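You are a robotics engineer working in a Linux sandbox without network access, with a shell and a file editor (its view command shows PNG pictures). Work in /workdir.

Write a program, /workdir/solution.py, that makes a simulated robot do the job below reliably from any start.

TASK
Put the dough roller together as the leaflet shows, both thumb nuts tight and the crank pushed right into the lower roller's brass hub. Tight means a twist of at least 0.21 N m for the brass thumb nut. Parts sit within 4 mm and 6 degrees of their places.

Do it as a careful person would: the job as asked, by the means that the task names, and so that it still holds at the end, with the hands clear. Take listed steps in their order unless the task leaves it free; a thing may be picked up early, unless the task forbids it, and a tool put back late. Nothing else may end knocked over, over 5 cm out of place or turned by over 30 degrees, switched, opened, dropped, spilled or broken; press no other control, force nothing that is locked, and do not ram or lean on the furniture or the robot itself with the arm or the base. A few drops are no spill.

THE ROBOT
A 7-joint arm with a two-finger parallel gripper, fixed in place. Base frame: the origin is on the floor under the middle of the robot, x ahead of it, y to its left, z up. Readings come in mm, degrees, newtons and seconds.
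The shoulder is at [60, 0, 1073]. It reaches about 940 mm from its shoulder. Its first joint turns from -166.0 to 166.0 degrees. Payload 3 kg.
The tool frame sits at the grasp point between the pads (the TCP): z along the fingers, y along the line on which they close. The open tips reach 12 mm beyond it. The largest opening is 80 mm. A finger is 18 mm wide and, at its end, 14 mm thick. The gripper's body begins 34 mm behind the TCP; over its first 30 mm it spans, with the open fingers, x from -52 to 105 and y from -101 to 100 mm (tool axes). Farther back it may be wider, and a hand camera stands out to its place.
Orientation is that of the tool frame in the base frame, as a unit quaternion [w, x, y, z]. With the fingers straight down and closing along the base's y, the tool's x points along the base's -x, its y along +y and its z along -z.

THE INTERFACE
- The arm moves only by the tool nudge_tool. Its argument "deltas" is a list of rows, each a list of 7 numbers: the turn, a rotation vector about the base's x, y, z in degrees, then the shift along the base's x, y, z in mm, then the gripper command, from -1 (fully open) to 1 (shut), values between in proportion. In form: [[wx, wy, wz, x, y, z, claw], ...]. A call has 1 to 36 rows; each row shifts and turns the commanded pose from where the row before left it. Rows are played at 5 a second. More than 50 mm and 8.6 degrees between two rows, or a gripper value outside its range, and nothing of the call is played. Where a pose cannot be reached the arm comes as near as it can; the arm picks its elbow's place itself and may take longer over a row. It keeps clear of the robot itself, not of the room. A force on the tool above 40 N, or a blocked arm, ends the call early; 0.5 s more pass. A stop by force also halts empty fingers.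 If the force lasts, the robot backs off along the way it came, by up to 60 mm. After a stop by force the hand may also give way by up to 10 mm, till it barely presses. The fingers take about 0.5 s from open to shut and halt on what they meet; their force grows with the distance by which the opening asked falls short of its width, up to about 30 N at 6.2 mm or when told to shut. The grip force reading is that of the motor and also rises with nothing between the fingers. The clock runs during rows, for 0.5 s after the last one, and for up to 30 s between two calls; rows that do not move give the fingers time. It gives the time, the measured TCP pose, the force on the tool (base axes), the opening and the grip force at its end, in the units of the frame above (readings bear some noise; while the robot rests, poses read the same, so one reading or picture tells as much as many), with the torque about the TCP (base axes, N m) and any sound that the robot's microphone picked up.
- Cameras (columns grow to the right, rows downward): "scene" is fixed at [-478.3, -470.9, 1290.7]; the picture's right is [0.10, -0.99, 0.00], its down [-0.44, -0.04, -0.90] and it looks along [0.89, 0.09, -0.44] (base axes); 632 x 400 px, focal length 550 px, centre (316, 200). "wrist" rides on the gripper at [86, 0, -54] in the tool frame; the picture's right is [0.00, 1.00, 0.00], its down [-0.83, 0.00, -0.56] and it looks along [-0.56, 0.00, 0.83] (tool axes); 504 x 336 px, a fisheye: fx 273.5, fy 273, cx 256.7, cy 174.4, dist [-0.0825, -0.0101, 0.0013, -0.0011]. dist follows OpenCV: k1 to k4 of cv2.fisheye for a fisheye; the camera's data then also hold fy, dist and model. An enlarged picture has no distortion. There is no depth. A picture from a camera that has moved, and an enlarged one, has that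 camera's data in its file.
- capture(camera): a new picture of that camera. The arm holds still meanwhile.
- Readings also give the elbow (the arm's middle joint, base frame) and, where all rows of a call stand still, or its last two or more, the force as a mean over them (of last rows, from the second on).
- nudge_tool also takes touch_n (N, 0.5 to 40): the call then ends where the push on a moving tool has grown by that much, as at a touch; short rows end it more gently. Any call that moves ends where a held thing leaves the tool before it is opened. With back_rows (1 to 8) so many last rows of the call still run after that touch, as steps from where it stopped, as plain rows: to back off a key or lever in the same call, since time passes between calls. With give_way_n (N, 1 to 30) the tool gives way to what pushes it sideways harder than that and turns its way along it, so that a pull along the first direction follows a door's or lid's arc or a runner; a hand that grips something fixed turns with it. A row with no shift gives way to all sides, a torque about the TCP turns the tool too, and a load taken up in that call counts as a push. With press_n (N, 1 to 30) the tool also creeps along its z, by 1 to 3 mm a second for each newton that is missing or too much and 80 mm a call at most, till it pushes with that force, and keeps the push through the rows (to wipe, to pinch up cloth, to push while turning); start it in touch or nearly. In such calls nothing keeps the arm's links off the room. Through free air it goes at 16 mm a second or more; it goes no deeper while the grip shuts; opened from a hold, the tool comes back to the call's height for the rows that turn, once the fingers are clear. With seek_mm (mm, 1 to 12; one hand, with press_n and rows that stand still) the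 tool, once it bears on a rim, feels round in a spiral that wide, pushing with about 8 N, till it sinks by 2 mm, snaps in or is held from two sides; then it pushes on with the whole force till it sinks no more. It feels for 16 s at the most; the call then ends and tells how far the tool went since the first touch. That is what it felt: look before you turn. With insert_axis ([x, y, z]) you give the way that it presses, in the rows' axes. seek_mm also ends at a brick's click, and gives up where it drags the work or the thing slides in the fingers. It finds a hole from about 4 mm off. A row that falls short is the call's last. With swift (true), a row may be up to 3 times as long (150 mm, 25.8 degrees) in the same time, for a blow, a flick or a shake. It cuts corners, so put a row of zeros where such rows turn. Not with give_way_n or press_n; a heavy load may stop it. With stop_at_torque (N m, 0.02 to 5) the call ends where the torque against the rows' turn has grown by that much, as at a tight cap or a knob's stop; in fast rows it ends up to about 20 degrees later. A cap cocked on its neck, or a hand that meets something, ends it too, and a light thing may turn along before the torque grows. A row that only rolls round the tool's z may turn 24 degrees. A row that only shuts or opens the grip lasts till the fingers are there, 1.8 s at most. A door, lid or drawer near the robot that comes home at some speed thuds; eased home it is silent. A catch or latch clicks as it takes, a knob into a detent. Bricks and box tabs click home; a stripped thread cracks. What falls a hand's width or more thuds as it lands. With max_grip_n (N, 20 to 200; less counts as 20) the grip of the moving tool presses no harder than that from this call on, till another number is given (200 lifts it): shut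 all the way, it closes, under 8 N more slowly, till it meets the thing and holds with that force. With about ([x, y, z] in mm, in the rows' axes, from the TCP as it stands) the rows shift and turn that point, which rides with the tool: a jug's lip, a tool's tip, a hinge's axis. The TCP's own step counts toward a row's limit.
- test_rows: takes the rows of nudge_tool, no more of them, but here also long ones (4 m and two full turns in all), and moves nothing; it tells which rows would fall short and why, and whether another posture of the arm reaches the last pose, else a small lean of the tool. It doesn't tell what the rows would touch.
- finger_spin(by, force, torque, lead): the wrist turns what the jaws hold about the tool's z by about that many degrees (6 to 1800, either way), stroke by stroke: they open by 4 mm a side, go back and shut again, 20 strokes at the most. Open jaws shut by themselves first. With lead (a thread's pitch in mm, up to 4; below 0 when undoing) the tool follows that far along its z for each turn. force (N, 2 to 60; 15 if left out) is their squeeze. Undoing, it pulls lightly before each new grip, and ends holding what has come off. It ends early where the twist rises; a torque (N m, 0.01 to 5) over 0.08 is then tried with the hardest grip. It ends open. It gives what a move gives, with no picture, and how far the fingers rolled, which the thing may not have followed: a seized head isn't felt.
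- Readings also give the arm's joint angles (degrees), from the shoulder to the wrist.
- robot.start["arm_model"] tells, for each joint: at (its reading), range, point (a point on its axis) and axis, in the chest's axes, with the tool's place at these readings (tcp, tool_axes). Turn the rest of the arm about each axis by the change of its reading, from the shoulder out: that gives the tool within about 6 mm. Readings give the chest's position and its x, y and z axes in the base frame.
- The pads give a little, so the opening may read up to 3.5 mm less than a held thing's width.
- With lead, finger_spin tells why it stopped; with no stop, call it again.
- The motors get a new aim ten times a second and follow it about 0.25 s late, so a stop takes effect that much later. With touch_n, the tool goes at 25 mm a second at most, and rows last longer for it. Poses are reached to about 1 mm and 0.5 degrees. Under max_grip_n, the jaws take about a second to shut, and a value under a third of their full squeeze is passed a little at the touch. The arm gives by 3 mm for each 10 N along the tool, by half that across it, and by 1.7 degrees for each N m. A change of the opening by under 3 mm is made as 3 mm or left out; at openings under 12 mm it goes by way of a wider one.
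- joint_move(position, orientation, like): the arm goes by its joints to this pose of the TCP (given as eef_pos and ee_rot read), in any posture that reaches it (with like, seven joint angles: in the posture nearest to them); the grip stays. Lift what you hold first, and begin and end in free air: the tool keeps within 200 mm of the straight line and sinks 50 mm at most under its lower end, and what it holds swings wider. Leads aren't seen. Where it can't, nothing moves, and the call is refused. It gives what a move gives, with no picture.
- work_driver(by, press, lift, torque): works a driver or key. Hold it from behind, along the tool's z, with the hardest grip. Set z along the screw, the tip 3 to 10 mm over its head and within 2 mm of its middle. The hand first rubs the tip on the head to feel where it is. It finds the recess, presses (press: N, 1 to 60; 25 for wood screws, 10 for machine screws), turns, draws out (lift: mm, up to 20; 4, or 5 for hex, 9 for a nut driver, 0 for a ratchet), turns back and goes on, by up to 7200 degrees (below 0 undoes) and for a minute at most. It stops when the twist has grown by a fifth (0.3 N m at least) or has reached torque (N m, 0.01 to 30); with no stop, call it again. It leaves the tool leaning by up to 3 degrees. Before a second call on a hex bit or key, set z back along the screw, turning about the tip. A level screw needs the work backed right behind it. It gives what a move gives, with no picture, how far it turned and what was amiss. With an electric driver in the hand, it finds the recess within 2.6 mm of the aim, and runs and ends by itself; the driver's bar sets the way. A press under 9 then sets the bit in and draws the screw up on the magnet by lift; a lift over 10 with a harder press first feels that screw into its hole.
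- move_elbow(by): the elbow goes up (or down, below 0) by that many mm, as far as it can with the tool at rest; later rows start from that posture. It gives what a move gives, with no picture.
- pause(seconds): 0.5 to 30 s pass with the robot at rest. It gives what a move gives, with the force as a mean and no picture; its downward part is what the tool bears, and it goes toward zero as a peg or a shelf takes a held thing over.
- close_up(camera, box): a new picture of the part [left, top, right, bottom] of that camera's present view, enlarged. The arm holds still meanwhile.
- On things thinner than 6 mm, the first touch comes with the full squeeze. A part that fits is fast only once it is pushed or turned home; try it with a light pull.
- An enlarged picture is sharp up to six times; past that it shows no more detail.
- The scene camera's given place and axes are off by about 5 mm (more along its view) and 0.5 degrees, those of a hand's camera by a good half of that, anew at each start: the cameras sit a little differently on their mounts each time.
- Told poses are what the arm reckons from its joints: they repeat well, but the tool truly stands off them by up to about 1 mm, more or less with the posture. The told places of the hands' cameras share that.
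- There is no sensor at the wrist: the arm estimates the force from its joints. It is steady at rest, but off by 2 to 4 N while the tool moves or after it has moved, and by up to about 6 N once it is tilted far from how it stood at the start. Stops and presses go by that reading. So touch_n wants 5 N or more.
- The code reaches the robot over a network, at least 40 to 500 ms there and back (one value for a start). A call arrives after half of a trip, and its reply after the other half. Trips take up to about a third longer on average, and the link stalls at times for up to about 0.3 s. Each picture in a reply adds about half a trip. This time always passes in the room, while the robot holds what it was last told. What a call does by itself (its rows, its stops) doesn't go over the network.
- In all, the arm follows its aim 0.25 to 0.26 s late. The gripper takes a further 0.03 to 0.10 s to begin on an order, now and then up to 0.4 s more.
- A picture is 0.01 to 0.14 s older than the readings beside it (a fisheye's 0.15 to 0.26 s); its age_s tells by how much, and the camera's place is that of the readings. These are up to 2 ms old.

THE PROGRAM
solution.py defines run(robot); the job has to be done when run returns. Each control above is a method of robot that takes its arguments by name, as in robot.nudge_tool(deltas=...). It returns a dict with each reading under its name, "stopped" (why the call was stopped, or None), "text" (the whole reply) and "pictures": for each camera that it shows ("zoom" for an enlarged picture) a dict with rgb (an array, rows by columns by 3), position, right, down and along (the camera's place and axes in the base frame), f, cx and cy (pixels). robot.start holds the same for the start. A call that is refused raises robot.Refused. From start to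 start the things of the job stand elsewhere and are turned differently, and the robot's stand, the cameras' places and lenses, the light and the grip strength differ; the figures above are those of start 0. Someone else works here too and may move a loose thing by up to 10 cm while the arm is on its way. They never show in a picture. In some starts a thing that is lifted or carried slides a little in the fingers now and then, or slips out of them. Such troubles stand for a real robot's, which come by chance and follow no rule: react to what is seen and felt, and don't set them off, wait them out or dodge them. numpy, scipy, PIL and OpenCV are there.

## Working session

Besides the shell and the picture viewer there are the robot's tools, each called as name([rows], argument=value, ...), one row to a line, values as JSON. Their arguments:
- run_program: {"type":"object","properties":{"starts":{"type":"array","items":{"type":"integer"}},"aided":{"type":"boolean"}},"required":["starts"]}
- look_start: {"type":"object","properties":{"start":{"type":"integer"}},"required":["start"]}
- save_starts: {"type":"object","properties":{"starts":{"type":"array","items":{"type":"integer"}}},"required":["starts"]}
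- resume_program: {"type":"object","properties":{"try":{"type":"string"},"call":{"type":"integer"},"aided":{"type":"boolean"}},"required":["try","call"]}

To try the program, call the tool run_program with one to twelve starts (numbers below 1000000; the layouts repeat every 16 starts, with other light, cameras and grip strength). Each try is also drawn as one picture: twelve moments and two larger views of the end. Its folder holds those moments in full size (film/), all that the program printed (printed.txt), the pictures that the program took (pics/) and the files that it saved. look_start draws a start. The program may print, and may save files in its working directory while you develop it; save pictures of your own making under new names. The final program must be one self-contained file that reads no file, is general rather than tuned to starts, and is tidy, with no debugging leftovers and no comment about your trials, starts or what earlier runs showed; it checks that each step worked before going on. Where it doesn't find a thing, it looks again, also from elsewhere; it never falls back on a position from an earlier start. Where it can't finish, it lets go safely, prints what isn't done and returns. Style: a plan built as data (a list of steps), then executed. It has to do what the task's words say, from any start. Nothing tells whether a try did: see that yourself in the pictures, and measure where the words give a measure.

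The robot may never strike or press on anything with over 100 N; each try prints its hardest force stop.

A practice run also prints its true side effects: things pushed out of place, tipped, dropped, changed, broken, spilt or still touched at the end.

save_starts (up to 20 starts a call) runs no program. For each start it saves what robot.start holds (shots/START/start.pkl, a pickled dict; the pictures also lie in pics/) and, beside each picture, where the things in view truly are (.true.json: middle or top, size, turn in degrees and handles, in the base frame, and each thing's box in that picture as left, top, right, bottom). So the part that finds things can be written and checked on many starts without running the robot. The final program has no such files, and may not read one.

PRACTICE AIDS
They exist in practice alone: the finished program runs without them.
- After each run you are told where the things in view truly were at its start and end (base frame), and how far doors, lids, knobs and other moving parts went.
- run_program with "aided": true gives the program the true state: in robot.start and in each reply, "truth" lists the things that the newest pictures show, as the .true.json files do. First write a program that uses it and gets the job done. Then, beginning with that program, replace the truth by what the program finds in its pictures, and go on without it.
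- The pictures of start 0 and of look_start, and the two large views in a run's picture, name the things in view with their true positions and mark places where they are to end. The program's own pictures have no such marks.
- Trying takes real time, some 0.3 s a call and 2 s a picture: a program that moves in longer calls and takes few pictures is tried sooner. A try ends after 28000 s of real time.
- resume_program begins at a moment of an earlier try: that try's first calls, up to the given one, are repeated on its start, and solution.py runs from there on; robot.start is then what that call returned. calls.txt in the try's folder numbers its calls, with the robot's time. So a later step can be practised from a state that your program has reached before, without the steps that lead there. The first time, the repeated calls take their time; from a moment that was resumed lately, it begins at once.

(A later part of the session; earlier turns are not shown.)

run_program(starts=[123,139,114,117,118,121,122,125])

```text
start 123: the program ran to its end; ended at 1397 s after 803 calls; force stops 0; side effects: none; picture: runs/041_start123/film.png
truly, at the start (base frame, mm): dough roller frame middle [496.0, 473.0, 831.0], turned 40.0 degrees; steel flour pan middle [756.0, 258.0, 750.0], turned -47.0 degrees; cream bearing block middle [427.0, 599.0, 763.0], turned 29.0 degrees; cream bearing block middle [276.0, 531.0, 763.0], turned -170.0 degrees; cream bearing block middle [373.0, 359.0, 763.0], turned -146.0 degrees; cream bearing block middle [87.0, 619.0, 763.0], turned 33.0 degrees; black pressure pad middle [282.0, 382.0, 748.0], turned -160.0 degrees; black pressure pad middle [149.0, 535.0, 748.0], turned -87.0 degrees; drive roller middle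 [284.0, 669.0, 768.0], turned -59.0 degrees; plain roller middle [341.0, 718.0, 768.0], turned -59.0 degrees; green bridge plate middle [554.0, 245.0, 752.0], turned -42.0 degrees; crank with a red handle middle [415.0, 254.0, 748.0], turned 134.0 degrees; brass thumb nut middle [471.0, 165.0, 748.0], turned -57.0 degrees; brass thumb nut middle [658.0, 160.0, 748.0], turned -140.0 degrees
truly, at the end (base frame, mm): dough roller frame middle [470.0, 451.0, 831.0], turned 39.0 degrees; steel flour pan middle [470.0, 451.0, 773.0], turned 39.0 degrees; cream bearing block middle [536.0, 505.0, 814.0], turned -141.0 degrees; cream bearing block middle [536.0, 505.0, 861.0], turned -141.0 degrees; cream bearing block middle [405.0, 398.0, 861.0], turned -141.0 degrees; cream bearing block middle [404.0, 397.0, 814.0], turned 39.0 degrees; black pressure pad middle [404.0, 397.0, 893.0], turned -141.0 degrees; black pressure pad middle [536.0, 505.0, 892.0], turned 40.0 degrees; drive roller middle [479.0, 458.0, 830.0], turned 39.0 degrees; plain roller middle [469.0, 451.0, 877.0], turned -141.0 degrees; green bridge plate middle [470.0, 452.0, 913.0], turned 40.0 degrees; crank with a red handle middle [579.0, 541.0, 802.0], turned 38.0 degrees; brass thumb nut middle [421.0, 377.0, 915.0], turned -42.0 degrees; brass thumb nut middle [519.0, 525.0, 915.0], turned -79.0 degrees; leaflet middle [693.0, 648.0, 873.0], turned -47.0 degrees; wooden roller cradle middle [310.0, 700.0, 755.0], turned -59.0 degrees
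The dough roller is put together.

start 139: the program ran to its end; ended at 1577 s after 711 calls; force stops 0; side effects: none; picture: runs/041_start139/film.png
truly, at the start (base frame, mm): dough roller frame middle [496.0, 473.0, 831.0], turned 40.0 degrees; steel flour pan middle [756.0, 258.0, 750.0], turned -47.0 degrees; cream bearing block middle [427.0, 599.0, 763.0], turned 29.0 degrees; cream bearing block middle [276.0, 531.0, 763.0], turned -170.0 degrees; cream bearing block middle [373.0, 359.0, 763.0], turned -146.0 degrees; cream bearing block middle [87.0, 619.0, 763.0], turned 33.0 degrees; black pressure pad middle [282.0, 382.0, 748.0], turned -160.0 degrees; black pressure pad middle [149.0, 535.0, 748.0], turned -87.0 degrees; drive roller middle [284.0, 669.0, 768.0], turned -59.0 degrees; plain roller middle [341.0, 718.0, 768.0], turned -59.0 degrees; green bridge plate middle [554.0, 245.0, 752.0], turned -42.0 degrees; crank with a red handle middle [415.0, 254.0, 748.0], turned 134.0 degrees; brass thumb nut middle [471.0, 165.0, 748.0], turned -57.0 degrees; brass thumb nut middle [658.0, 160.0, 748.0], turned -140.0 degrees
truly, at the end (base frame, mm): dough roller frame middle [470.0, 450.0, 831.0], turned 39.0 degrees; steel flour pan middle [470.0, 449.0, 773.0], turned 39.0 degrees; cream bearing block middle [405.0, 397.0, 861.0], turned 40.0 degrees; cream bearing block middle [536.0, 505.0, 861.0], turned -141.0 degrees; cream bearing block middle [404.0, 397.0, 814.0], turned -140.0 degrees; cream bearing block middle [535.0, 505.0, 814.0], turned -140.0 degrees; black pressure pad middle [405.0, 397.0, 893.0], turned -141.0 degrees; black pressure pad middle [536.0, 505.0, 892.0], turned -140.0 degrees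; drive roller middle [479.0, 458.0, 830.0], turned 40.0 degrees; plain roller middle [470.0, 451.0, 877.0], turned -141.0 degrees; green bridge plate middle [471.0, 451.0, 913.0], turned 40.0 degrees; crank with a red handle middle [581.0, 539.0, 802.0], turned 38.0 degrees; brass thumb nut middle [421.0, 376.0, 915.0], turned 132.0 degrees; brass thumb nut middle [519.0, 525.0, 915.0], turned -54.0 degrees; leaflet middle [693.0, 648.0, 873.0], turned -47.0 degrees; wooden roller cradle middle [308.0, 699.0, 755.0], turned -59.0 degrees
The dough roller is put together.

start 114: the program ran to its end; ended at 1360 s after 633 calls; force stops 0; side effects: none; picture: runs/041_start114/film.png
truly, at the start (base frame, mm): dough roller frame middle [414.0, 541.0, 831.0], turned -45.0 degrees; steel flour pan middle [732.0, 488.0, 750.0], turned -123.0 degrees; cream bearing block middle [257.0, 487.0, 763.0], turned -12.0 degrees; cream bearing block middle [127.0, 698.0, 763.0], turned 2.0 degrees; cream bearing block middle [389.0, 732.0, 763.0], turned -64.0 degrees; cream bearing block middle [477.0, 669.0, 763.0], turned 2.0 degrees; black pressure pad middle [110.0, 584.0, 748.0], turned 69.0 degrees; black pressure pad middle [223.0, 617.0, 748.0], turned 14.0 degrees; drive roller middle [194.0, 774.0, 768.0], turned -54.0 degrees; plain roller middle [247.0, 827.0, 768.0], turned -54.0 degrees; green bridge plate middle [552.0, 303.0, 752.0], turned -40.0 degrees; crank with a red handle middle [321.0, 397.0, 748.0], turned -120.0 degrees; brass thumb nut middle [570.0, 167.0, 748.0], turned -52.0 degrees; brass thumb nut middle [753.0, 256.0, 748.0], turned -33.0 degrees
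truly, at the end (base frame, mm): dough roller frame middle [413.0, 540.0, 831.0], turned -45.0 degrees; steel flour pan middle [414.0, 539.0, 773.0], turned -45.0 degrees; cream bearing block middle [353.0, 600.0, 814.0], turned -44.0 degrees; cream bearing block middle [473.0, 481.0, 814.0], turned 135.0 degrees; cream bearing block middle [473.0, 481.0, 861.0], turned -45.0 degrees; cream bearing block middle [353.0, 600.0, 861.0], turned 135.0 degrees; black pressure pad middle [473.0, 481.0, 892.0], turned -45.0 degrees; black pressure pad middle [353.0, 600.0, 893.0], turned -45.0 degrees; drive roller middle [421.0, 532.0, 830.0], turned -45.0 degrees; plain roller middle [412.0, 541.0, 877.0], turned -45.0 degrees; green bridge plate middle [413.0, 541.0, 913.0], turned -45.0 degrees; crank with a red handle middle [513.0, 440.0, 802.0], turned -46.0 degrees; brass thumb nut middle [334.0, 582.0, 915.0], turned -29.0 degrees; brass thumb nut middle [492.0, 499.0, 915.0], turned 49.0 degrees
first thumb nut: the thumb nut slipped out of the fingers
second thumb nut: the fingers did not close on the thumb nut as they should
The dough roller is put together.

start 117: the program ran to its end; ended at 1137 s after 527 calls; force stops 0; side effects: none; picture: runs/041_start117/film.png
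truly, at the start (base frame, mm): dough roller frame middle [332.0, 382.0, 831.0], turned -44.0 degrees; steel flour pan middle [510.0, 226.0, 750.0], turned 132.0 degrees; cream bearing block middle [140.0, 439.0, 763.0], turned -143.0 degrees; cream bearing block middle [387.0, 596.0, 763.0], turned -142.0 degrees; cream bearing block middle [425.0, 548.0, 763.0], turned 174.0 degrees; cream bearing block middle [33.0, 441.0, 763.0], turned 98.0 degrees; black pressure pad middle [187.0, 552.0, 748.0], turned -50.0 degrees; black pressure pad middle [127.0, 595.0, 748.0], turned -131.0 degrees; drive roller middle [179.0, 665.0, 768.0], turned -53.0 degrees; plain roller middle [231.0, 720.0, 768.0], turned -53.0 degrees; green bridge plate middle [432.0, 119.0, 752.0], turned -53.0 degrees; crank with a red handle middle [277.0, 229.0, 748.0], turned -169.0 degrees; brass thumb nut middle [605.0, 95.0, 748.0], turned -14.0 degrees; brass thumb nut middle [639.0, 28.0, 748.0], turned -127.0 degrees; leaflet middle [587.0, 612.0, 873.0], turned -44.0 degrees
truly, at the end (base frame, mm): dough roller frame middle [332.0, 382.0, 831.0], turned -44.0 degrees; steel flour pan middle [334.0, 382.0, 773.0], turned -44.0 degrees; cream bearing block middle [393.0, 323.0, 814.0], turned -44.0 degrees; cream bearing block middle [271.0, 442.0, 861.0], turned 136.0 degrees; cream bearing block middle [272.0, 441.0, 814.0], turned 136.0 degrees; cream bearing block middle [393.0, 323.0, 861.0], turned -44.0 degrees; black pressure pad middle [272.0, 442.0, 897.0], turned -44.0 degrees; black pressure pad middle [393.0, 323.0, 893.0], turned 136.0 degrees; drive roller middle [342.0, 374.0, 830.0], turned -44.0 degrees; plain roller middle [332.0, 382.0, 877.0], turned -44.0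 degrees; green bridge plate middle [432.0, 119.0, 752.0], turned -53.0 degrees; crank with a red handle middle [277.0, 229.0, 748.0], turned -169.0 degrees; brass thumb nut middle [605.0, 95.0, 748.0], turned -14.0 degrees; brass thumb nut middle [639.0, 28.0, 748.0], turned -127.0 degrees; wooden roller cradle middle [202.0, 698.0, 755.0], turned -53.0 degrees
second pressure pad: the pressure pad does not sit in its place
second pressure pad: no pressure pad is to be seen
second pressure pad: no pressure pad is to be seen
second pressure pad: no pressure pad is to be seen
second pressure pad: no pressure pad is to be seen
second pressure pad: no pressure pad is to be seen
second pressure pad: no pressure pad is to be seen
second pressure pad: no pressure pad is to be seen
Not done: second pressure pad; bridge plate; first thumb nut; second thumb nut; run both thumb nuts down; tighten both thumb nuts; measure the frame again; crank into the brass hub

start 118: the program ran to its end; ended at 1358 s after 765 calls; force stops 0; side effects: none; picture: runs/041_start118/film.png
truly, at the start (base frame, mm): dough roller frame middle [459.0, 430.0, 831.0], turned 49.0 degrees; steel flour pan middle [827.0, 334.0, 750.0], turned -47.0 degrees; cream bearing block middle [237.0, 573.0, 763.0], turned -73.0 degrees; cream bearing block middle [191.0, 670.0, 763.0], turned -66.0 degrees; cream bearing block middle [96.0, 684.0, 763.0], turned -143.0 degrees; cream bearing block middle [535.0, 581.0, 763.0], turned 54.0 degrees; black pressure pad middle [230.0, 489.0, 748.0], turned 29.0 degrees; black pressure pad middle [380.0, 536.0, 748.0], turned -114.0 degrees; drive roller middle [368.0, 640.0, 768.0], turned -46.0 degrees; plain roller middle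 [413.0, 700.0, 768.0], turned -46.0 degrees; green bridge plate middle [720.0, 160.0, 752.0], turned 126.0 degrees; crank with a red handle middle [582.0, 295.0, 748.0], turned -161.0 degrees; brass thumb nut middle [477.0, 218.0, 748.0], turned -24.0 degrees; brass thumb nut middle [558.0, 195.0, 748.0], turned 115.0 degrees; wooden roller cradle middle [385.0, 674.0, 755.0], turned -46.0 degrees
truly, at the end (base frame, mm): dough roller frame middle [459.0, 430.0, 831.0], turned 49.0 degrees; steel flour pan middle [459.0, 430.0, 773.0], turned -132.0 degrees; cream bearing block middle [516.0, 493.0, 861.0], turned 49.0 degrees; cream bearing block middle [515.0, 494.0, 814.0], turned 49.0 degrees; cream bearing block middle [403.0, 366.0, 814.0], turned -131.0 degrees; cream bearing block middle [403.0, 366.0, 861.0], turned 49.0 degrees; black pressure pad middle [515.0, 493.0, 893.0], turned 50.0 degrees; black pressure pad middle [403.0, 366.0, 892.0], turned -131.0 degrees; drive roller middle [467.0, 438.0, 830.0], turned 49.0 degrees; plain roller middle [459.0, 430.0, 877.0], turned -131.0 degrees; green bridge plate middle [459.0, 429.0, 913.0], turned -131.0 degrees; crank with a red handle middle [554.0, 535.0, 802.0], turned 47.0 degrees; brass thumb nut middle [422.0, 349.0, 915.0], turned -57.0 degrees; brass thumb nut middle [496.0, 511.0, 915.0], turned -36.0 degrees; leaflet middle [686.0, 689.0, 873.0], turned -43.0 degrees; wooden roller cradle middle [387.0, 675.0, 755.0], turned -46.0 degrees
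The dough roller is put together.

start 121: the program ran to its end; ended at 1575 s after 733 calls; force stops 0; side effects: none; picture: runs/041_start121/film.png
truly, at the start (base frame, mm): dough roller frame middle [646.0, 84.0, 831.0], turned -105.0 degrees; steel flour pan middle [727.0, -145.0, 750.0], turned 79.0 degrees; cream bearing block middle [507.0, -43.0, 763.0], turned -114.0 degrees; cream bearing block middle [521.0, 390.0, 763.0], turned 28.0 degrees; cream bearing block middle [783.0, 146.0, 763.0], turned 16.0 degrees; cream bearing block middle [428.0, 189.0, 763.0], turned -158.0 degrees; black pressure pad middle [508.0, 491.0, 748.0], turned 95.0 degrees; black pressure pad middle [522.0, 259.0, 748.0], turned -35.0 degrees; drive roller middle [666.0, 388.0, 768.0], turned -107.0 degrees; plain roller middle [741.0, 378.0, 768.0], turned -107.0 degrees; green bridge plate middle [566.0, -196.0, 752.0], turned -84.0 degrees; crank with a red handle middle [471.0, 43.0, 748.0], turned -150.0 degrees; brass thumb nut middle [454.0, -107.0, 748.0], turned -100.0 degrees; brass thumb nut middle [532.0, -342.0, 748.0], turned 179.0 degrees; wooden roller cradle middle [704.0, 389.0, 755.0], turned -107.0 degrees
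truly, at the end (base frame, mm): dough roller frame middle [645.0, 85.0, 831.0], turned -105.0 degrees; steel flour pan middle [645.0, 84.0, 773.0], turned -105.0 degrees; cream bearing block middle [668.0, 167.0, 814.0], turned -105.0 degrees; cream bearing block middle [623.0, 3.0, 814.0], turned 75.0 degrees; cream bearing block middle [668.0, 167.0, 861.0], turned -105.0 degrees; cream bearing block middle [623.0, 2.0, 861.0], turned 75.0 degrees; black pressure pad middle [623.0, 3.0, 892.0], turned -105.0 degrees; black pressure pad middle [668.0, 167.0, 893.0], turned -105.0 degrees; drive roller middle [642.0, 74.0, 830.0], turned -105.0 degrees; plain roller middle [645.0, 85.0, 877.0], turned -105.0 degrees; green bridge plate middle [646.0, 85.0, 913.0], turned -105.0 degrees; crank with a red handle middle [606.0, -51.0, 802.0], turned -107.0 degrees; brass thumb nut middle [642.0, 173.0, 915.0], turned 162.0 degrees; brass thumb nut middle [648.0, -4.0, 915.0], turned 129.0 degrees
The dough roller is put together.

start 122: the program ran to its end; ended at 1274 s after 727 calls; force stops 0; side effects: none; picture: runs/041_start122/film.png
truly, at the start (base frame, mm): dough roller frame middle [445.0, 428.0, 831.0], turned -137.0 degrees; steel flour pan middle [756.0, 410.0, 750.0], turned -24.0 degrees; cream bearing block middle [426.0, 583.0, 763.0], turned -126.0 degrees; cream bearing block middle [171.0, 601.0, 763.0], turned -46.0 degrees; cream bearing block middle [495.0, 654.0, 763.0], turned -42.0 degrees; cream bearing block middle [370.0, 544.0, 763.0], turned -31.0 degrees; black pressure pad middle [131.0, 637.0, 748.0], turned 97.0 degrees; black pressure pad middle [315.0, 481.0, 748.0], turned 84.0 degrees; drive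 roller middle [255.0, 687.0, 768.0], turned -61.0 degrees; plain roller middle [314.0, 734.0, 768.0], turned -61.0 degrees; green bridge plate middle [660.0, 232.0, 752.0], turned 132.0 degrees; crank with a red handle middle [533.0, 186.0, 748.0], turned 17.0 degrees; brass thumb nut middle [624.0, 129.0, 748.0], turned -147.0 degrees; brass thumb nut middle [676.0, 36.0, 748.0], turned 91.0 degrees
truly, at the end (base frame, mm): dough roller frame middle [444.0, 428.0, 831.0], turned -138.0 degrees; steel flour pan middle [443.0, 427.0, 773.0], turned 42.0 degrees; cream bearing block middle [382.0, 371.0, 861.0], turned -138.0 degrees; cream bearing block middle [382.0, 371.0, 814.0], turned -138.0 degrees; cream bearing block middle [507.0, 485.0, 814.0], turned -138.0 degrees; black pressure pad middle [382.0, 370.0, 893.0], turned -137.0 degrees; drive roller middle [436.0, 421.0, 830.0], turned -138.0 degrees; plain roller middle [444.0, 428.0, 877.0], turned -138.0 degrees; green bridge plate middle [445.0, 428.0, 913.0], turned 42.0 degrees; crank with a red handle middle [338.0, 335.0, 802.0], turned -139.0 degrees; brass thumb nut middle [399.0, 351.0, 915.0], turned -32.0 degrees; brass thumb nut middle [490.0, 504.0, 915.0], turned 99.0 degrees
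The dough roller is put together.

start 125: the program ran to its end; ended at 1247 s after 743 calls; force stops 0; side effects: none; picture: runs/041_start125/film.png
truly, at the start (base frame, mm): dough roller frame middle [522.0, 522.0, 831.0], turned -141.0 degrees; steel flour pan middle [782.0, 418.0, 750.0], turned -104.0 degrees; cream bearing block middle [259.0, 568.0, 763.0], turned -138.0 degrees; cream bearing block middle [161.0, 571.0, 763.0], turned -3.0 degrees; cream bearing block middle [120.0, 624.0, 763.0], turned 53.0 degrees; cream bearing block middle [411.0, 636.0, 763.0], turned 118.0 degrees; black pressure pad middle [175.0, 667.0, 748.0], turned 7.0 degrees; black pressure pad middle [286.0, 507.0, 748.0], turned -60.0 degrees; drive roller middle [267.0, 741.0, 768.0], turned -22.0 degrees; plain roller middle [283.0, 814.0, 768.0], turned -22.0 degrees; green bridge plate middle [663.0, 267.0, 752.0], turned 130.0 degrees; crank with a red handle middle [449.0, 297.0, 748.0], turned -17.0 degrees; brass thumb nut middle [566.0, 230.0, 748.0], turned 1.0 degrees; brass thumb nut middle [527.0, 187.0, 748.0], turned 97.0 degrees
truly, at the end (base frame, mm): dough roller frame middle [522.0, 522.0, 831.0], turned -142.0 degrees; steel flour pan middle [521.0, 519.0, 773.0], turned -142.0 degrees; cream bearing block middle [588.0, 575.0, 814.0], turned 38.0 degrees; cream bearing block middle [456.0, 469.0, 861.0], turned 39.0 degrees; cream bearing block middle [455.0, 469.0, 814.0], turned 39.0 degrees; black pressure pad middle [455.0, 469.0, 893.0], turned -141.0 degrees; drive roller middle [513.0, 515.0, 830.0], turned -142.0 degrees; plain roller middle [522.0, 522.0, 877.0], turned 39.0 degrees; green bridge plate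 middle [521.0, 521.0, 913.0], turned 39.0 degrees; crank with a red handle middle [411.0, 434.0, 802.0], turned -143.0 degrees; brass thumb nut middle [471.0, 449.0, 915.0], turned 148.0 degrees; brass thumb nut middle [572.0, 595.0, 915.0], turned -173.0 degrees
The dough roller is put together.
```

```bash
cd /workdir && wc -l src/*.py && cat src/70_job.py
```

```text
   87 src/00_base.py
  220 src/10_shapes.py
  197 src/20_vision.py
  168 src/30_arm.py
  110 src/35_survey.py
  426 src/40_world.py
   46 src/60_plan.py
  639 src/70_job.py
   11 src/80_run.py
 1904 total


# ---------------------------------------------------------------- carrying out the steps

FAIR, GOOD, CLEAR, SURE = 0.45, 0.6, 0.75, 0.9   # supports of a fit
TOUCH = 7.0
DITHER = ((0, 0), (0, 0), (1.2, 0), (-1.2, 0), (0, 1.2), (0, -1.2))
THREAD = 1.25                            # the studs' pitch
TIGHT = 0.21                             # N m
CORNER_LEVER = 0.015                     # N m for each N of grip, to slide the jaws over a nut's corners
NUT_OPENING = 44.0
DRAW = 40.0                              # how far the frame may be drawn back


def best_of(fits):
    return max(fits, key=lambda one: one.support)


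class Job:
    def __init__(self, robot):
        self.robot = robot
        self.arm = Arm(robot)
        self.world = World(self.arm, self.arm.shoulder[2] - TABLE_DEPTH, [])
        self.survey = None
        self.held = None                 # the thing in the hand
        self.grasp = None                # and how it is held
        self.drawn = False               # the frame has been drawn back
        self.wary = False                # the present step has failed more than once

    # ------------------------------------------------------------ moving

    @property
    def load(self):
        return (self.held.shape, inverse(self.grasp.pose)) if self.held else None

    def move(self, *goals, **options):
        """Plays a move and tells whether it was stopped. The loss of a held part is trouble."""
        stopped = self.arm.go(*goals, **options)
        if self.held and ("left the tool" in (stopped or "") or self.arm.gap < 0.75 * self.grasp.width - 0.6):
            lost, self.held = self.held, None
            raise Trouble(f"the {lost.kind.name} slipped out of the fingers")
        return bool(stopped)

    def go_round(self, goal):
        """Takes the lowest clear way to a goal; tells False if there is none."""
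        way = self.world.route(goal, self.load)
        if way and self.move(*way, goal, goal, mm=25 if self.held else 45):
            raise Trouble("the arm was stopped on its way")
        return bool(way)

    def centre_elbow(self):
        """The arm lets its elbow drift aside as it works; this brings it back, high over the table."""
        arm = self.arm
        _, bearing, _, yaw, _, _ = arm.polar(arm.aim)
        x, y, _ = arm.shoulder + carry(turn(bearing * Z), 500 * X)
        if not self.go_round(shift(x, y, self.world.table + 350) @ downward(bearing + np.clip(yaw, -60, 150))):
            self.move(*self.world.leg(arm.aim, self.world.table + 350, 0), mm=15, touch_n=2 * TOUCH)
        arm.centre_elbow()

    def travel(self, goal):
        arm = self.arm
        if self.held and apart(arm.aim, goal)[0] > 60 and self.move(*self.world.low_way(goal, self.load), mm=25):
            raise Trouble("the arm was stopped on its way")
        for attempt in range(3):
            if attempt == 2 or arm.swivel > (100 if self.held else 30) and apart(arm.aim, goal)[0] > 60:
                self.centre_elbow()
            if self.go_round(goal) and max(apart(arm.pose, goal)) < 2:
                return
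        raise Trouble("the arm does not get to a pose")

    def set_jaws(self, width):
        """Opens or shuts the empty jaws, first rising till they have room for it."""
        arm = self.arm
        if abs(arm.gap - width) > 2:
            for _ in range(10):
                if min(self.world.hand_room(arm.aim, gap) for gap in np.linspace(arm.gap, width, 4)[1:]) > 5:
                    break
                self.move(shift(z=20) @ arm.aim, mm=15)
        arm.open_to(width)

    def view_of(self, points, yaw, pitch, distance, but=None, swing=180):
        self.travel(self.world.viewpoint(points, yaw, pitch, distance, but, swing))
        return self.arm.look(points)

    def bearing(self, place):
        return heading(place - self.arm.shoulder)

    # ------------------------------------------------------------ finding

    def wide_views(self, stations):
        """Pictures of the table from above. A station is (bearing, radius); the far ones look back."""
        views = []
        self.set_jaws(OPEN)
        for bearing, radius in stations:
            far = radius > 600
            target = carry(turn(bearing * Z), radius * X) + (*self.arm.shoulder[:2], self.world.table)
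            tool = aimed(target, bearing + 180 * far, 30 if far else 22, 410)
            if self.world.spare(tool) > 2:
                self.travel(tool)
                views.append(self.arm.look())
        return views

    def look_round(self, bearing, offset=0):
        near, far = ([(bearing + side + offset, radius - 4 * offset) for side in sides]
                     for radius, sides in ((480, (-48, -16, 14, 42)), (700, (33, 11, -11, -33))))
        stations = near[::-1] + far[::-1] if self.bearing(self.arm.pose[:3, 3]) > bearing else near + far
        return self.wide_views(stations)

    def match(self, thing, views, spans, step, enough):
        """Fits a thing near its pose. A small one is also tried in its other rests till its support is enough."""
        kind, others, small = thing.kind, self.world.near(thing.middle, thing), thing.kind.small
        shape = kind.seen(thing.pose) if small or step < 2 else kind.shape
        fits = [locate(shape, thing.pose, views, (*spans, 0.2, 0.2, 90 if small else 8), others, step=step)]
        for rest in kind.rests:
            if small and not thing.stray and best_of(fits).support < enough:
                pose = shift(*(thing.middle - carry(rest, kind.shape.middle))[:2], self.world.table) @ rest
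                fits.append(locate(kind.seen(pose), pose, views, (18, 18, 0.6, 0.2, 0.2, 180), others, step=2))
        return best_of(fits)

    def refine(self, thing, height=0.6):
        """Fits a thing's edges to the survey's pictures; gives the support."""
        views = sorted(self.survey.views,
                       key=lambda view: np.linalg.norm(view.project(thing.middle) - view.middle + (0, 45)))
        found = self.match(thing, views[:4], (12, 12, height), 2 if thing.kind.small else 3, CLEAR)
        thing.pose = found.pose
        return found.support

    def detect(self, kind, height=0.6):
        """Finds one more thing of a kind in the survey's pictures, or None."""
        rests = (SAME, shift(z=20)) if kind.small else kind.rests
        guesses = sorted(chain(*(self.survey.guesses(kind, rest) for rest in rests)), key=lambda pair: -pair[0])
        best, most = None, 0.25
        for _, pose in guesses[:3]:
            thing = Thing(kind, pose, {"leaflet": 8.0, "cradle": 4.0}.get(kind.name, 2.5))
            if "roller" in kind.name and any(np.linalg.norm(cradle.middle - thing.middle) < 60
                                             for cradle in self.world.all("cradle")):
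                thing.pose = shift(z=CRADLE_LIFT) @ pose
            support = self.refine(thing, height) if most < 0.5 else 0
            if support > most and not self.world.clashes(thing):
                best, most = thing, support
        if best:
            best.doubt = VAGUE if kind.grasps and most < FAIR else best.doubt
            self.survey.blank(best)
        return best

    def find_frame(self, step):
        arm, world = self.arm, self.world
        scene = self.robot.start["pictures"]["scene"]
        eye, along = np.array(scene["position"]), np.array(scene["along"])
        first = self.bearing(eye + along * (world.table - eye[2]) / along[2])
        world.things, views = [], []
        for side in (0, 40, -40, 80, -80, 120, -120):
            views += self.wide_views([(np.clip(first + side, -150, 150), 580)])
            guesses = Survey(views, world.table, arm.shoulder).guesses(KINDS["frame"], SAME)
            if guesses and guesses[0][0] > 0.5:
                break
        bearing = self.bearing(guesses[0][1][:3, 3]) if guesses else first
        self.survey = Survey(views + self.look_round(bearing), world.table, arm.shoulder)
        for name, height in (("frame", 15), ("leaflet", 0.6)):
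            thing = self.detect(KINDS[name], height)
            if thing is None:
                raise Trouble(f"the {name} is not to be seen")
            world.things.append(thing)
            world.table = self.survey.table = world.frame.pose[2, 3]

    def measure_frame(self, step=None):
        """Close views from all round give the frame's pose and the table's height.

        While the frame is bare they also give the camera's true place.
        """
        world, frame = self.world, self.world.frame
        bearing, built = self.bearing(frame.middle), [(thing.shape, thing.pose) for thing in world.built]
        tops = [box((-20, 20), (-45, 45), (120, STUD_TOP)) + side * SLOT_X * X for side in BOTH]
        wishes = ((FRAME.corners, -70, 5, 300), (FRAME.corners, 0, 15, 330), (tops[0], 0, 0, 150),
                  (FRAME.corners, 70, 5, 300), (tops[1], 90, 10, 155), (FRAME.corners, 160, 25, 300))
        self.set_jaws(OPEN)
        views = [self.view_of(carry(frame.pose, points), bearing + side, pitch, distance, frame)
                 for points, side, pitch, distance in wishes if not built or distance > 200]
        found = locate(FRAME, frame.pose, views, (14, 14, 2 if built else 14, 0, 0, 3), built, step=2.5, tries=1)
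        for _ in range(2):
            found = fit(FRAME, found.pose, views, (5, 5, 3, 0.05, 0.05, 3), (5, 4, 3, 2, 1.2, 0.8, 0.6), built,
                        mend_slack=None if built else (3, 3, 4, 0.4, 0.4, 0.4))
        if found.support < GOOD:
            raise Trouble("the frame does not show clearly")
        world.move_frame(found.pose)
        frame.doubt = 0.3
        if not built:
            leaflet, = world.all("leaflet")
            world.table = self.survey.table = leaflet.pose[2, 3] = found.pose[2, 3]
            leaflet.doubt = 3.0
            self.refine(leaflet)

    def find_parts(self, step=None):
        world = self.world
        world.ground = self.survey.ground
        for kind in KINDS.values():
            while len(world.all(kind.name)) < kind.count and (thing := self.detect(kind)):
                world.things.append(thing)

    def look_again(self, offset):
        """A new survey of the frame and of all that lies on the table."""
        world, frame = self.world, self.world.frame
        self.survey = Survey(self.look_round(self.bearing(frame.middle), offset), world.table, self.arm.shoulder)
        world.things = [thing for thing in world.things if thing.seat is not None or thing.kind.name in FIXTURES]
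        before = frame.pose
        if self.refine(frame) < FAIR:
            for _, pose in self.survey.guesses(frame.kind, SAME)[:1]:
                world.move_frame(min((pose @ twin for twin in HALF_TURNS), key=lambda one: apart(one, before)[1]))
                self.refine(frame)
        world.move_frame(frame.pose)
        self.measure_frame()
        for thing in world.things:
            self.survey.blank(thing)
        self.find_parts()

    def choose_side(self, step):
        """Makes +x the crank's end: the right one as seen from the frame's lettering."""
        world, frame = self.world, self.world.frame
        if carry(inverse(frame.pose), self.arm.shoulder)[1] > 0:
            frame.pose = frame.pose @ HALF_TURNS[1]
        face = carry(frame.pose, dots((-95, 95), (-75, -75), (7, 13), (381, 1, 7)))
        view = self.view_of(face[::50], heading(frame.pose[:3, 1]), 0, 250, frame, 40)
        line = cv2.remap(view.image, view.project(face).reshape(381, 7, 2).astype(np.float32), None, cv2.INTER_LINEAR)
        line = np.log(line.mean((1, 2)) + 0.01)[None]
        grain = abs(cv2.GaussianBlur(line, (0, 0), 1.5) - cv2.GaussianBlur(line, (0, 0), 8))[0]
        lettered = np.median(grain[110:270]) > 2.5 * np.median(np.r_[grain[:90], grain[-90:]])
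        if not lettered:
            frame.pose = frame.pose @ HALF_TURNS[1]

    # ------------------------------------------------------------ taking and putting down

    def inspect(self, thing):
        """Finds the pose of a part that may lie aslant or on something, in close views from three sides.

        If it is not there, the survey's next guess takes its place.
        """
        world, kind, middle = self.world, thing.kind, thing.middle
        points = np.vstack([carry(thing.pose, kind.shape.corners) + way for way in box((-20, 20), (-20, 20), (0, 20))])
        views, fits = [], []
        for side in (-70, 40, 150):
            with suppress(Trouble):
                views.append(self.view_of(points, self.bearing(middle) + side, 0, 130 + 1.5 * kind.shape.radius, thing))
        for rest in kind.rests if kind.small else [None]:
            if rest is None:
                pose, step = shift(z=12) @ thing.pose, 4
                spans, pivot = (16, 16, 20, 25 * ("roller" not in kind.name), 25, 10), pose @ shift(*kind.shape.middle)
            else:
                pose, step = shift(*(middle - carry(rest, kind.shape.middle))[:2], world.table + 12) @ rest, 3
                spans, pivot = (18, 18, 12, 26, 26, 180), None
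            fits.append(locate(kind.seen(pose), pose, views, spans, world.near(middle, thing), pivot, step, tries=6))
        thing.pose, thing.doubt, thing.inspected = best_of(fits).pose, 1.0, True
        if best_of(fits).support < (GOOD if kind.small else FAIR):
            world.things.remove(thing)
            self.find_parts()

    def sight(self, thing):
        """Measures a loose thing in a close view; tells whether it lay about where it was thought to."""
        view = self.arm.look(carry(thing.pose, thing.shape.corners), 14)
        found = self.match(thing, [view], (9, 9, 0.6), 1, SURE)
        if found.support < (FAIR if thing.inspected else CLEAR if thing.kind.small else GOOD):
            if thing.inspected or found.support < FAIR and not self.wary:
                thing.stray = False
                raise Trouble(f"the {thing.kind.name} is not where it was")
            thing.doubt = VAGUE
            return False
        pose = min((found.pose @ spin for spin in thing.kind.spins), key=lambda one: apart(one, thing.pose)[1])
        distance, angle = apart(pose, thing.pose)
        thing.pose, thing.doubt = pose, 1.0
        return distance < 6 and angle < 12

    def take(self, thing, grasp, opening):
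        """Picks a thing up; tells False if a closer look calls for another plan."""
        arm, world = self.arm, self.world
        self.set_jaws(opening)
        self.travel(world.above(thing.pose @ grasp.pose))
        if not self.sight(thing) or not world.taking(thing, grasp):
            return False
        tool = thing.pose @ grasp.pose
        arm.settle(world.above(tool))
        over = arm.aim
        self.move(shift(z=tool[2, 3] - arm.pose[2, 3]) @ over, touch_n=TOUCH, mm=5)
< truncated lines 293-360 >
...t:
                    return
                self.put_down()
        raise Trouble(f"the hand can't get at the {step.part}")

    # ------------------------------------------------------------ fitting

    def line_up(self, step):
        """Brings the held part before its seat and measures both; gives the frame's pose and the placing."""
        world, part, looked = self.world, self.held, None
        frame, seat = world.frame, step.seat
        for _ in range(4):
            placing = looked is not None and world.placing(replace(step, seat=seat), self.grasp, twins=[SAME])
            placing = placing or world.placing(step, self.grasp)
            if placing is None:
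                raise Trouble(f"the {part.kind.name} can't be fitted the way it is held")
            _, seat, short = placing
            hover = frame.pose @ shift(*(step.hover * np.array(step.way))) @ seat @ self.grasp.pose
            if looked is not None and max(apart(hover, self.arm.pose)) < 8:
                return looked, seat, short
            self.travel(hover)
            fitted = [(thing.shape, thing.pose) for thing in world.built]
            at_post = 50 < abs(seat[0, 3]) < 95
            top = carry(frame.pose, box((-15, 15), (-40, 40), (125, STUD_TOP)) + seat[0, 3] * X)
            view = self.check_grasp([top] * int(at_post), fitted + [(FRAME, frame.pose)])
            found = fit(FRAME, frame.pose, [view], (1, 1, 0.3, 0.05, 0.05, 0.3), (2, 1.2, 0.8, 0.5),
                        fitted + [(part.shape, view.tool @ inverse(self.grasp.pose))], frame.pose @ seat)
            if found.count > 80 and found.support < 0.3:
                raise Trouble("the frame is not where it was")
            looked = found.pose if at_post and found.count > 80 and found.support > GOOD else frame.pose
        raise Trouble(f"the {part.kind.name} keeps sliding in the fingers")

    def insert(self, step):
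        """Moves the held part into its seat, trying a little to each side if it catches."""
        arm = self.arm
        for offset in DITHER:
            frame, seat, short = self.line_up(step)
            way = frame[:3, :3] @ step.way
            sides = [frame[:3, k] for k in range(3) if not step.way[k]]
            tool = shift(*(offset @ np.array(sides))) @ frame @ seat @ self.grasp.pose
            arm.settle(shift(*(step.hover * way)) @ tool, axes=sides)
            before, left = arm.aim, way @ (arm.pose - tool)[:3, 3] - short
            for force in (TOUCH, TOUCH + 4):
                self.move(shift(*(-(left + (0 if short else step.beyond)) * way)) @ arm.aim, touch_n=force, mm=4)
                left = way @ (arm.pose - tool)[:3, 3] - short
                if left < 0.8 and not step.firm:
                    break
            if left < 2.5:
                return seat
            self.move(before, mm=10)
        raise Trouble(f"the {step.part} does not go into its seat")

    def check_seat(self, step, part, seat):
        """Looks for a part about its seat, from more sides if need be; tells whether it sits there.

        If it shows there but is off its seat, it stays known as a stray; if it doesn't show, it is forgotten.
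        """
        world, views, turning = self.world, [], step.spans[3] > 90
        pivot = part.pose if turning else part.pose @ shift(*part.shape.middle)
        corners = part.shape.solids[0] if turning else part.shape.corners
        points = thinned(part.shape.wire, 12 if turning else 60)
        points = np.vstack([carry(part.pose @ turn(roll * X), points) for roll in (ROUND if turning else (0,))])
        yaw = heading(-world.frame.pose[:3, 0]) if turning else attitude(self.arm.pose)[0]
        least = GOOD if part.kind.small else FAIR
        for side, enough in zip((70, -70, 0) if turning else (0, 70, -70), (CLEAR, CLEAR, least)):
            swing = 180 if not side else 40 if turning else 100
            views.append(self.view_of(points, yaw + side, 0, 120 + 1.3 * part.shape.radius, part, swing))
            found = locate(part.shape, part.pose, views, step.spans, world.near(part.middle, part), pivot)
            off = inverse(world.frame.pose @ seat) @ found.pose
            roll = turn(turning * heading(off[1:3, 1]) * X)
            if found.support > enough and np.linalg.norm(carry(off - roll, corners), axis=1).max() < 3.8:
                part.seat, part.pose, part.doubt, part.stray = seat @ roll, world.frame.pose @ seat @ roll, 0.3, False
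                return True
        part.pose, part.doubt, part.stray = found.pose, 0.5, True
        if found.support < least:
            world.things.remove(part)
        return False

    def put_in(self, step):
        self.fetch(step)
        part = self.held
        seat = self.insert(step)
        self.let_go(7, 25)
        part.pose, part.doubt = self.world.frame.pose @ seat, 0.3
        if not self.check_seat(step, part, seat):
            raise Trouble(f"the {step.part} does not sit in its place")

    # ------------------------------------------------------------ the thumb nuts

    def measure_nut(self, nut, sides):
        """Looks at a nut on its stud from these sides; gives the tool pose that grips it and its height."""
        world, views = self.world, []
        for side in sides:
            yaw = self.bearing(nut.middle) + side
            self.travel(shift(*nut.pose[:3, 3] + 58 * Z) @ downward(yaw))
            views.append(self.arm.look(carry(nut.pose, NUT.corners), 8))
        found = locate(NUT, nut.pose, views, (5, 5, 6, 0.5, 0.5, 0))
        if found.support < GOOD:
            raise Trouble("a thumb nut does not show on its stud")
        nut.pose = found.pose
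        nut.seat = inverse(world.frame.pose) @ found.pose
        return shift(*carry(nut.pose, 15.5 * Z)) @ downward(yaw), nut.seat[2, 3] - NUT_SEAT

    @contextmanager
    def at_nut(self, tool):
        """Lowers the open jaws round a nut, and takes them off it afterwards."""
        arm = self.arm
        arm.settle(shift(z=14) @ tool)
        self.move(shift(z=-14) @ arm.aim, touch_n=TOUCH, mm=5)
        try:
            yield
        finally:
            arm.open_to(NUT_OPENING)
            self.move(shift(z=25) @ arm.aim, mm=15)

    def run_down(self, step):
        """Runs both nuts down to just over the plate: one nut tightened alone would tip it."""
        self.set_jaws(NUT_OPENING)
        for nut in self.world.all("thumb nut"):
            for _ in range(10):
                tool, height = self.measure_nut(nut, (70, 0))
                if height < 1.8:
                    break
                with self.at_nut(tool):
                    degrees = min(360 * (height - 1.2) / THREAD, 900)
                    self.arm.note(self.robot.finger_spin(by=float(degrees), force=15, torque=0.4, lead=THREAD))
            else:
                raise Trouble("a thumb nut does not run down its stud")

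    def wring(self, nut):
        """One stroke with the hardest grip; gives the twist that the nut withstands, or 0 if it follows.

        The wrist's torque reading is too coarse for this. But the nut has flats, and the jaws ride over
        its corners, which shows in their gap, only against a twist that grows with their grip.
        """
        arm, gaps = self.arm, []
        tool, height = self.measure_nut(nut, (10, 90))
        with self.at_nut(tool):
            arm.open_to(0)
            while len(gaps) < 24 and not self.move(stepped(arm.aim, -5 * Z, 0)):
                gaps.append(arm.gap)
                wide = np.array(gaps) > (min(gaps) + max(gaps)) / 2
                if np.ptp(gaps) > 0.65 and (wide[1:] > wide[:-1]).sum() > 1 and height < 2.5:
                    return CORNER_LEVER * arm.reply["grip_force"]
        return 0.0

    def tighten(self, step):
        """Turns the nuts by turns till both withstand the twist that is asked for."""
        self.set_jaws(NUT_OPENING)
        for _ in range(12):
            twists = [self.wring(nut) for nut in self.world.all("thumb nut")]
            if min(twists) > TIGHT:
                return
        raise Trouble("the thumb nuts do not get tight")

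    # ------------------------------------------------------------ the crank

    def draw_frame(self):
        """Clears the table behind the frame and draws it back by its upright, if that can be done."""
        arm, world, frame = self.arm, self.world, self.world.frame
        goal = frame.pose @ shift(-DRAW)

        def in_way(margin):
            return [thing for thing in world.things
                    if thing is not frame and world.room([(FRAME, goal)], [thing], -FAR) < margin]

        for _ in range(8):
            choice = world.way_aside(thing for thing in in_way(15) if thing.kind.grasps)
            if choice and self.take(*choice):
                self.put_down()
        tips, stroke = frame.pose @ shift(-60, 0, 34), shift(*((-DRAW - 8) * frame.pose[:3, 0]))
        tools = [tips @ turn(slant * Y) @ downward(yaw) @ shift(z=-TIP) for slant in (18, 26, 34) for yaw in ALONG]
        tools = [tool for tool in tools if world.room([(HAND, shift(*(-8 * frame.pose[:3, 0])) @ tool)]) > 3
                 and min(world.spare(tool), world.spare(shift(z=140) @ tool)) > 4]
        if tools and not in_way(0):
            self.set_jaws(24)
            self.travel(tools[0])
            self.drawn, before = True, arm.pose
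            self.move(stroke @ arm.aim, touch_n=28, mm=4)
            frame.pose = frame.pose @ shift(min(0, 8 - apart(before, arm.pose)[0]))
            self.move(shift(*(12 * frame.pose[:3, 0])) @ arm.aim, mm=6)
            self.measure_frame()

    def make_room(self, step):
        """Draws the frame back if the crank's end is short of room; failing that, the other end gets the crank."""
        world = self.world
        if not self.drawn and world.crank_choices() < min(2, world.crank_choices(DRAW)):
            self.draw_frame()
        if not world.crank_choices():
            print("There is no room for the crank on the side that the leaflet shows; it goes to the other one.")
            world.frame.pose = world.frame.pose @ HALF_TURNS[1]

    def find_socket(self):
        """The pose of the mouth of the hub's square socket, in the frame's axes."""
        world = self.world
        frame, (roller,) = world.frame.pose, world.all("drive roller")
        mouth = frame @ shift(HUB_END, 0, LOWER_AXLE)
        points = carry(mouth, box((-20, 0), (-12, 12), (-12, 12)))
        self.set_jaws(OPEN)
        views = [self.view_of(points, heading(-frame[:3, 0]) + side, -20, 165, roller, 40) for side in (-20, 20)]
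        others = world.near(mouth[:3, 3], roller)
        found = best_of(fit(SOCKET, mouth @ turn(roll * X), views, (2, 1, 1, 10, 0.3, 0.3), others=others)
                        for roll in range(-45, 45, 15))
        if found.support < GOOD:
            raise Trouble("the hub's socket does not show clearly")
        return inverse(frame) @ found.pose

    def turn_socket(self, step):
        """Rolls the drive roller with the finger tips if the crank could not be put in as the socket stands."""
        arm, world = self.arm, self.world
        if world.crank_choices() == len(SOCKET_ROLLS):
            return
        for _ in range(5):
            roll = turn_vector(self.find_socket())[0]
            angle = next((angle for angle in (0, -22.5, 22.5, -45) if world.crank_fits(roll + angle)), 0)
            if not angle:
                return
            top = world.frame.pose @ shift(z=LOWER_AXLE + BARREL + TIP + 8)
            tool = max((top @ downward(yaw, 10) for yaw in ALONG), key=world.spare)
            stroke = -BARREL * np.radians(angle) * world.frame.pose[:3, 1]
            self.set_jaws(0)
            self.travel(shift(*(40 * Z - stroke / 2)) @ tool)
            self.move(shift(z=-35) @ arm.aim, mm=15)
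            self.move(shift(z=-18) @ arm.aim, touch_n=TOUCH, mm=3)
            self.move(shift(*stroke) @ arm.aim, press_n=TOUCH, mm=2)
            self.move(shift(z=45) @ arm.aim, mm=15)
        raise Trouble("the drive roller does not stay turned")

    def press_crank(self, step, crank):
        """Pushes a crank that hangs in the hub, but not right in, with the shut finger tips."""
        world, frame = self.world, self.world.frame.pose
        out = (inverse(frame) @ crank.pose)[0, 3] - step.seat[0, 3]
        before = frame @ shift(out + step.seat[0, 3] + 59, 0, LOWER_AXLE - 2)
        stroke = shift(*((-out - 24) * frame[:3, 0]))
        tools = [before @ turn(slant * Y) @ downward(yaw) @ shift(z=-TIP) for slant in (18, 32, 46) for yaw in ROUND]
        tools = [tool for tool in tools if world.spare(tool) > 4 and world.room([(HAND, stroke @ tool)]) > 2]
        if not tools:
            raise Trouble("the hand has no room to push the crank")
        self.set_jaws(0)
        self.travel(tools[0])
        self.move(stroke @ self.arm.aim, touch_n=14, mm=3)
        self.move(tools[0], mm=10)
        if not self.check_seat(step, crank, step.seat):
            raise Trouble("the crank does not go right in")

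    def put_crank(self, step):
        for crank in self.world.loose(step.part):
            if crank.stray:
                return self.press_crank(step, crank)
        self.put_in(replace(step, seat=self.find_socket() @ shift(-SOCKET_DEPTH)))

    # ------------------------------------------------------------ the run of a step

    def recover(self, step, offset):
        """Frees the hand and looks anew; tells whether the step's part has turned up in its seat."""
        world = self.world
        if self.held:
            self.put_down()
        if step is PLAN[0] or any(thing.stray for thing in world.things) and not offset:
            return False
        self.look_again(offset)
        if step.part is None or len(world.all(step.part)) == KINDS[step.part].count:
            return False
        part = Thing(KINDS[step.part], world.frame.pose @ step.seat)
        world.things.append(part)
        return self.check_seat(step, part, step.seat)

    def carry_out(self, step):
        """Does a step, trying again after trouble; tells whether it is done."""
        for attempt in range(8):
            self.wary = attempt > 1
            try:
                if not (attempt and self.recover(step, (-12, 0, 12)[attempt % 3])):
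                    getattr(self, step.action)(step)
                return True
            except (Trouble, self.robot.Refused) as trouble:
                print(f"{step.text}: {trouble}")
        return False

    def withdraw(self):
        """Sets down what is still held and takes the hand away."""
        arm = self.arm
        try:
            if self.held:
                self.put_down()
        except (Trouble, self.robot.Refused) as trouble:
            print(trouble)
        if self.held:
            arm.go(shift(z=self.world.table + TIP - arm.pose[2, 3]) @ arm.aim, touch_n=TOUCH, mm=5)
            self.let_go(12, 25)
        arm.go(*self.world.leg(arm.aim, self.world.table + 320, 80))
```

```bash
cd /workdir && ls runs/041_start117 | head -100 && cat runs/041_start117/printed.txt | head -60
```

```text
calls.txt
film
film.png
log.txt
o001.pkl
o001_measure_frame_frame.jpg
o002.pkl
o002_sight_flour_pan.jpg
o003.pkl
o003_check_grasp_flour_pan.jpg
o004.pkl
o004_check_seat_flour_pan.jpg
o005.pkl
o005_check_seat_flour_pan.jpg
o006.pkl
o006_sight_bearing_block.jpg
o007.pkl
o007_check_grasp_bearing_block.jpg
o008.pkl
o008_check_seat_bearing_block.jpg
o009.pkl
o009_sight_bearing_block.jpg
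o010.pkl
o010_check_grasp_bearing_block.jpg
o011.pkl
o011_check_seat_bearing_block.jpg
o012.pkl
o012_sight_drive_roller.jpg
o013.pkl
o013_sight_drive_roller.jpg
o014.pkl
o014_check_grasp_drive_roller.jpg
o015.pkl
o015_check_seat_drive_roller.jpg
o016.pkl
o016_sight_bearing_block.jpg
o017.pkl
o017_check_grasp_bearing_block.jpg
o018.pkl
o018_check_seat_bearing_block.jpg
o019.pkl
o019_sight_bearing_block.jpg
o020.pkl
o020_sight_bearing_block.jpg
o021.pkl
o021_check_grasp_bearing_block.jpg
o022.pkl
o022_check_seat_bearing_block.jpg
o023.pkl
o023_sight_plain_roller.jpg
o024.pkl
o024_check_grasp_plain_roller.jpg
o025.pkl
o025_check_seat_plain_roller.jpg
o026.pkl
o026_sight_pressure_pad.jpg
o027.pkl
o027_check_grasp_pressure_pad.jpg
o028.pkl
o028_check_seat_pressure_pad.jpg
o029.pkl
o029_sight_pressure_pad.jpg
o030.pkl
o030_check_grasp_pressure_pad.jpg
o031.pkl
o031_check_seat_pressure_pad.jpg
o032.pkl
o032_check_seat_pressure_pad.jpg
o033.pkl
o033_check_seat_pressure_pad.jpg
o034.pkl
o034_measure_frame_frame.jpg
o035.pkl
o035_check_seat_pressure_pad.jpg
o036.pkl
o036_check_seat_pressure_pad.jpg
o037.pkl
o037_check_seat_pressure_pad.jpg
o038.pkl
o038_measure_frame_frame.jpg
o039.pkl
o039_check_seat_pressure_pad.jpg
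o040.pkl
o040_check_seat_pressure_pad.jpg
o041.pkl
o041_check_seat_pressure_pad.jpg
o042.pkl
o042_measure_frame_frame.jpg
o043.pkl
o043_check_seat_pressure_pad.jpg
o044.pkl
o044_check_seat_pressure_pad.jpg
o045.pkl
o045_check_seat_pressure_pad.jpg
o046.pkl
o046_measure_frame_frame.jpg
o047.pkl
o047_check_seat_pressure_pad.jpg
o048.pkl
o048_check_seat_pressure_pad.jpg
second pressure pad: the pressure pad does not sit in its place
second pressure pad: no pressure pad is to be seen
second pressure pad: no pressure pad is to be seen
second pressure pad: no pressure pad is to be seen
second pressure pad: no pressure pad is to be seen
second pressure pad: no pressure pad is to be seen
second pressure pad: no pressure pad is to be seen
second pressure pad: no pressure pad is to be seen
Not done: second pressure pad; bridge plate; first thumb nut; second thumb nut; run both thumb nuts down; tighten both thumb nuts; measure the frame again; crank into the brass hub
```

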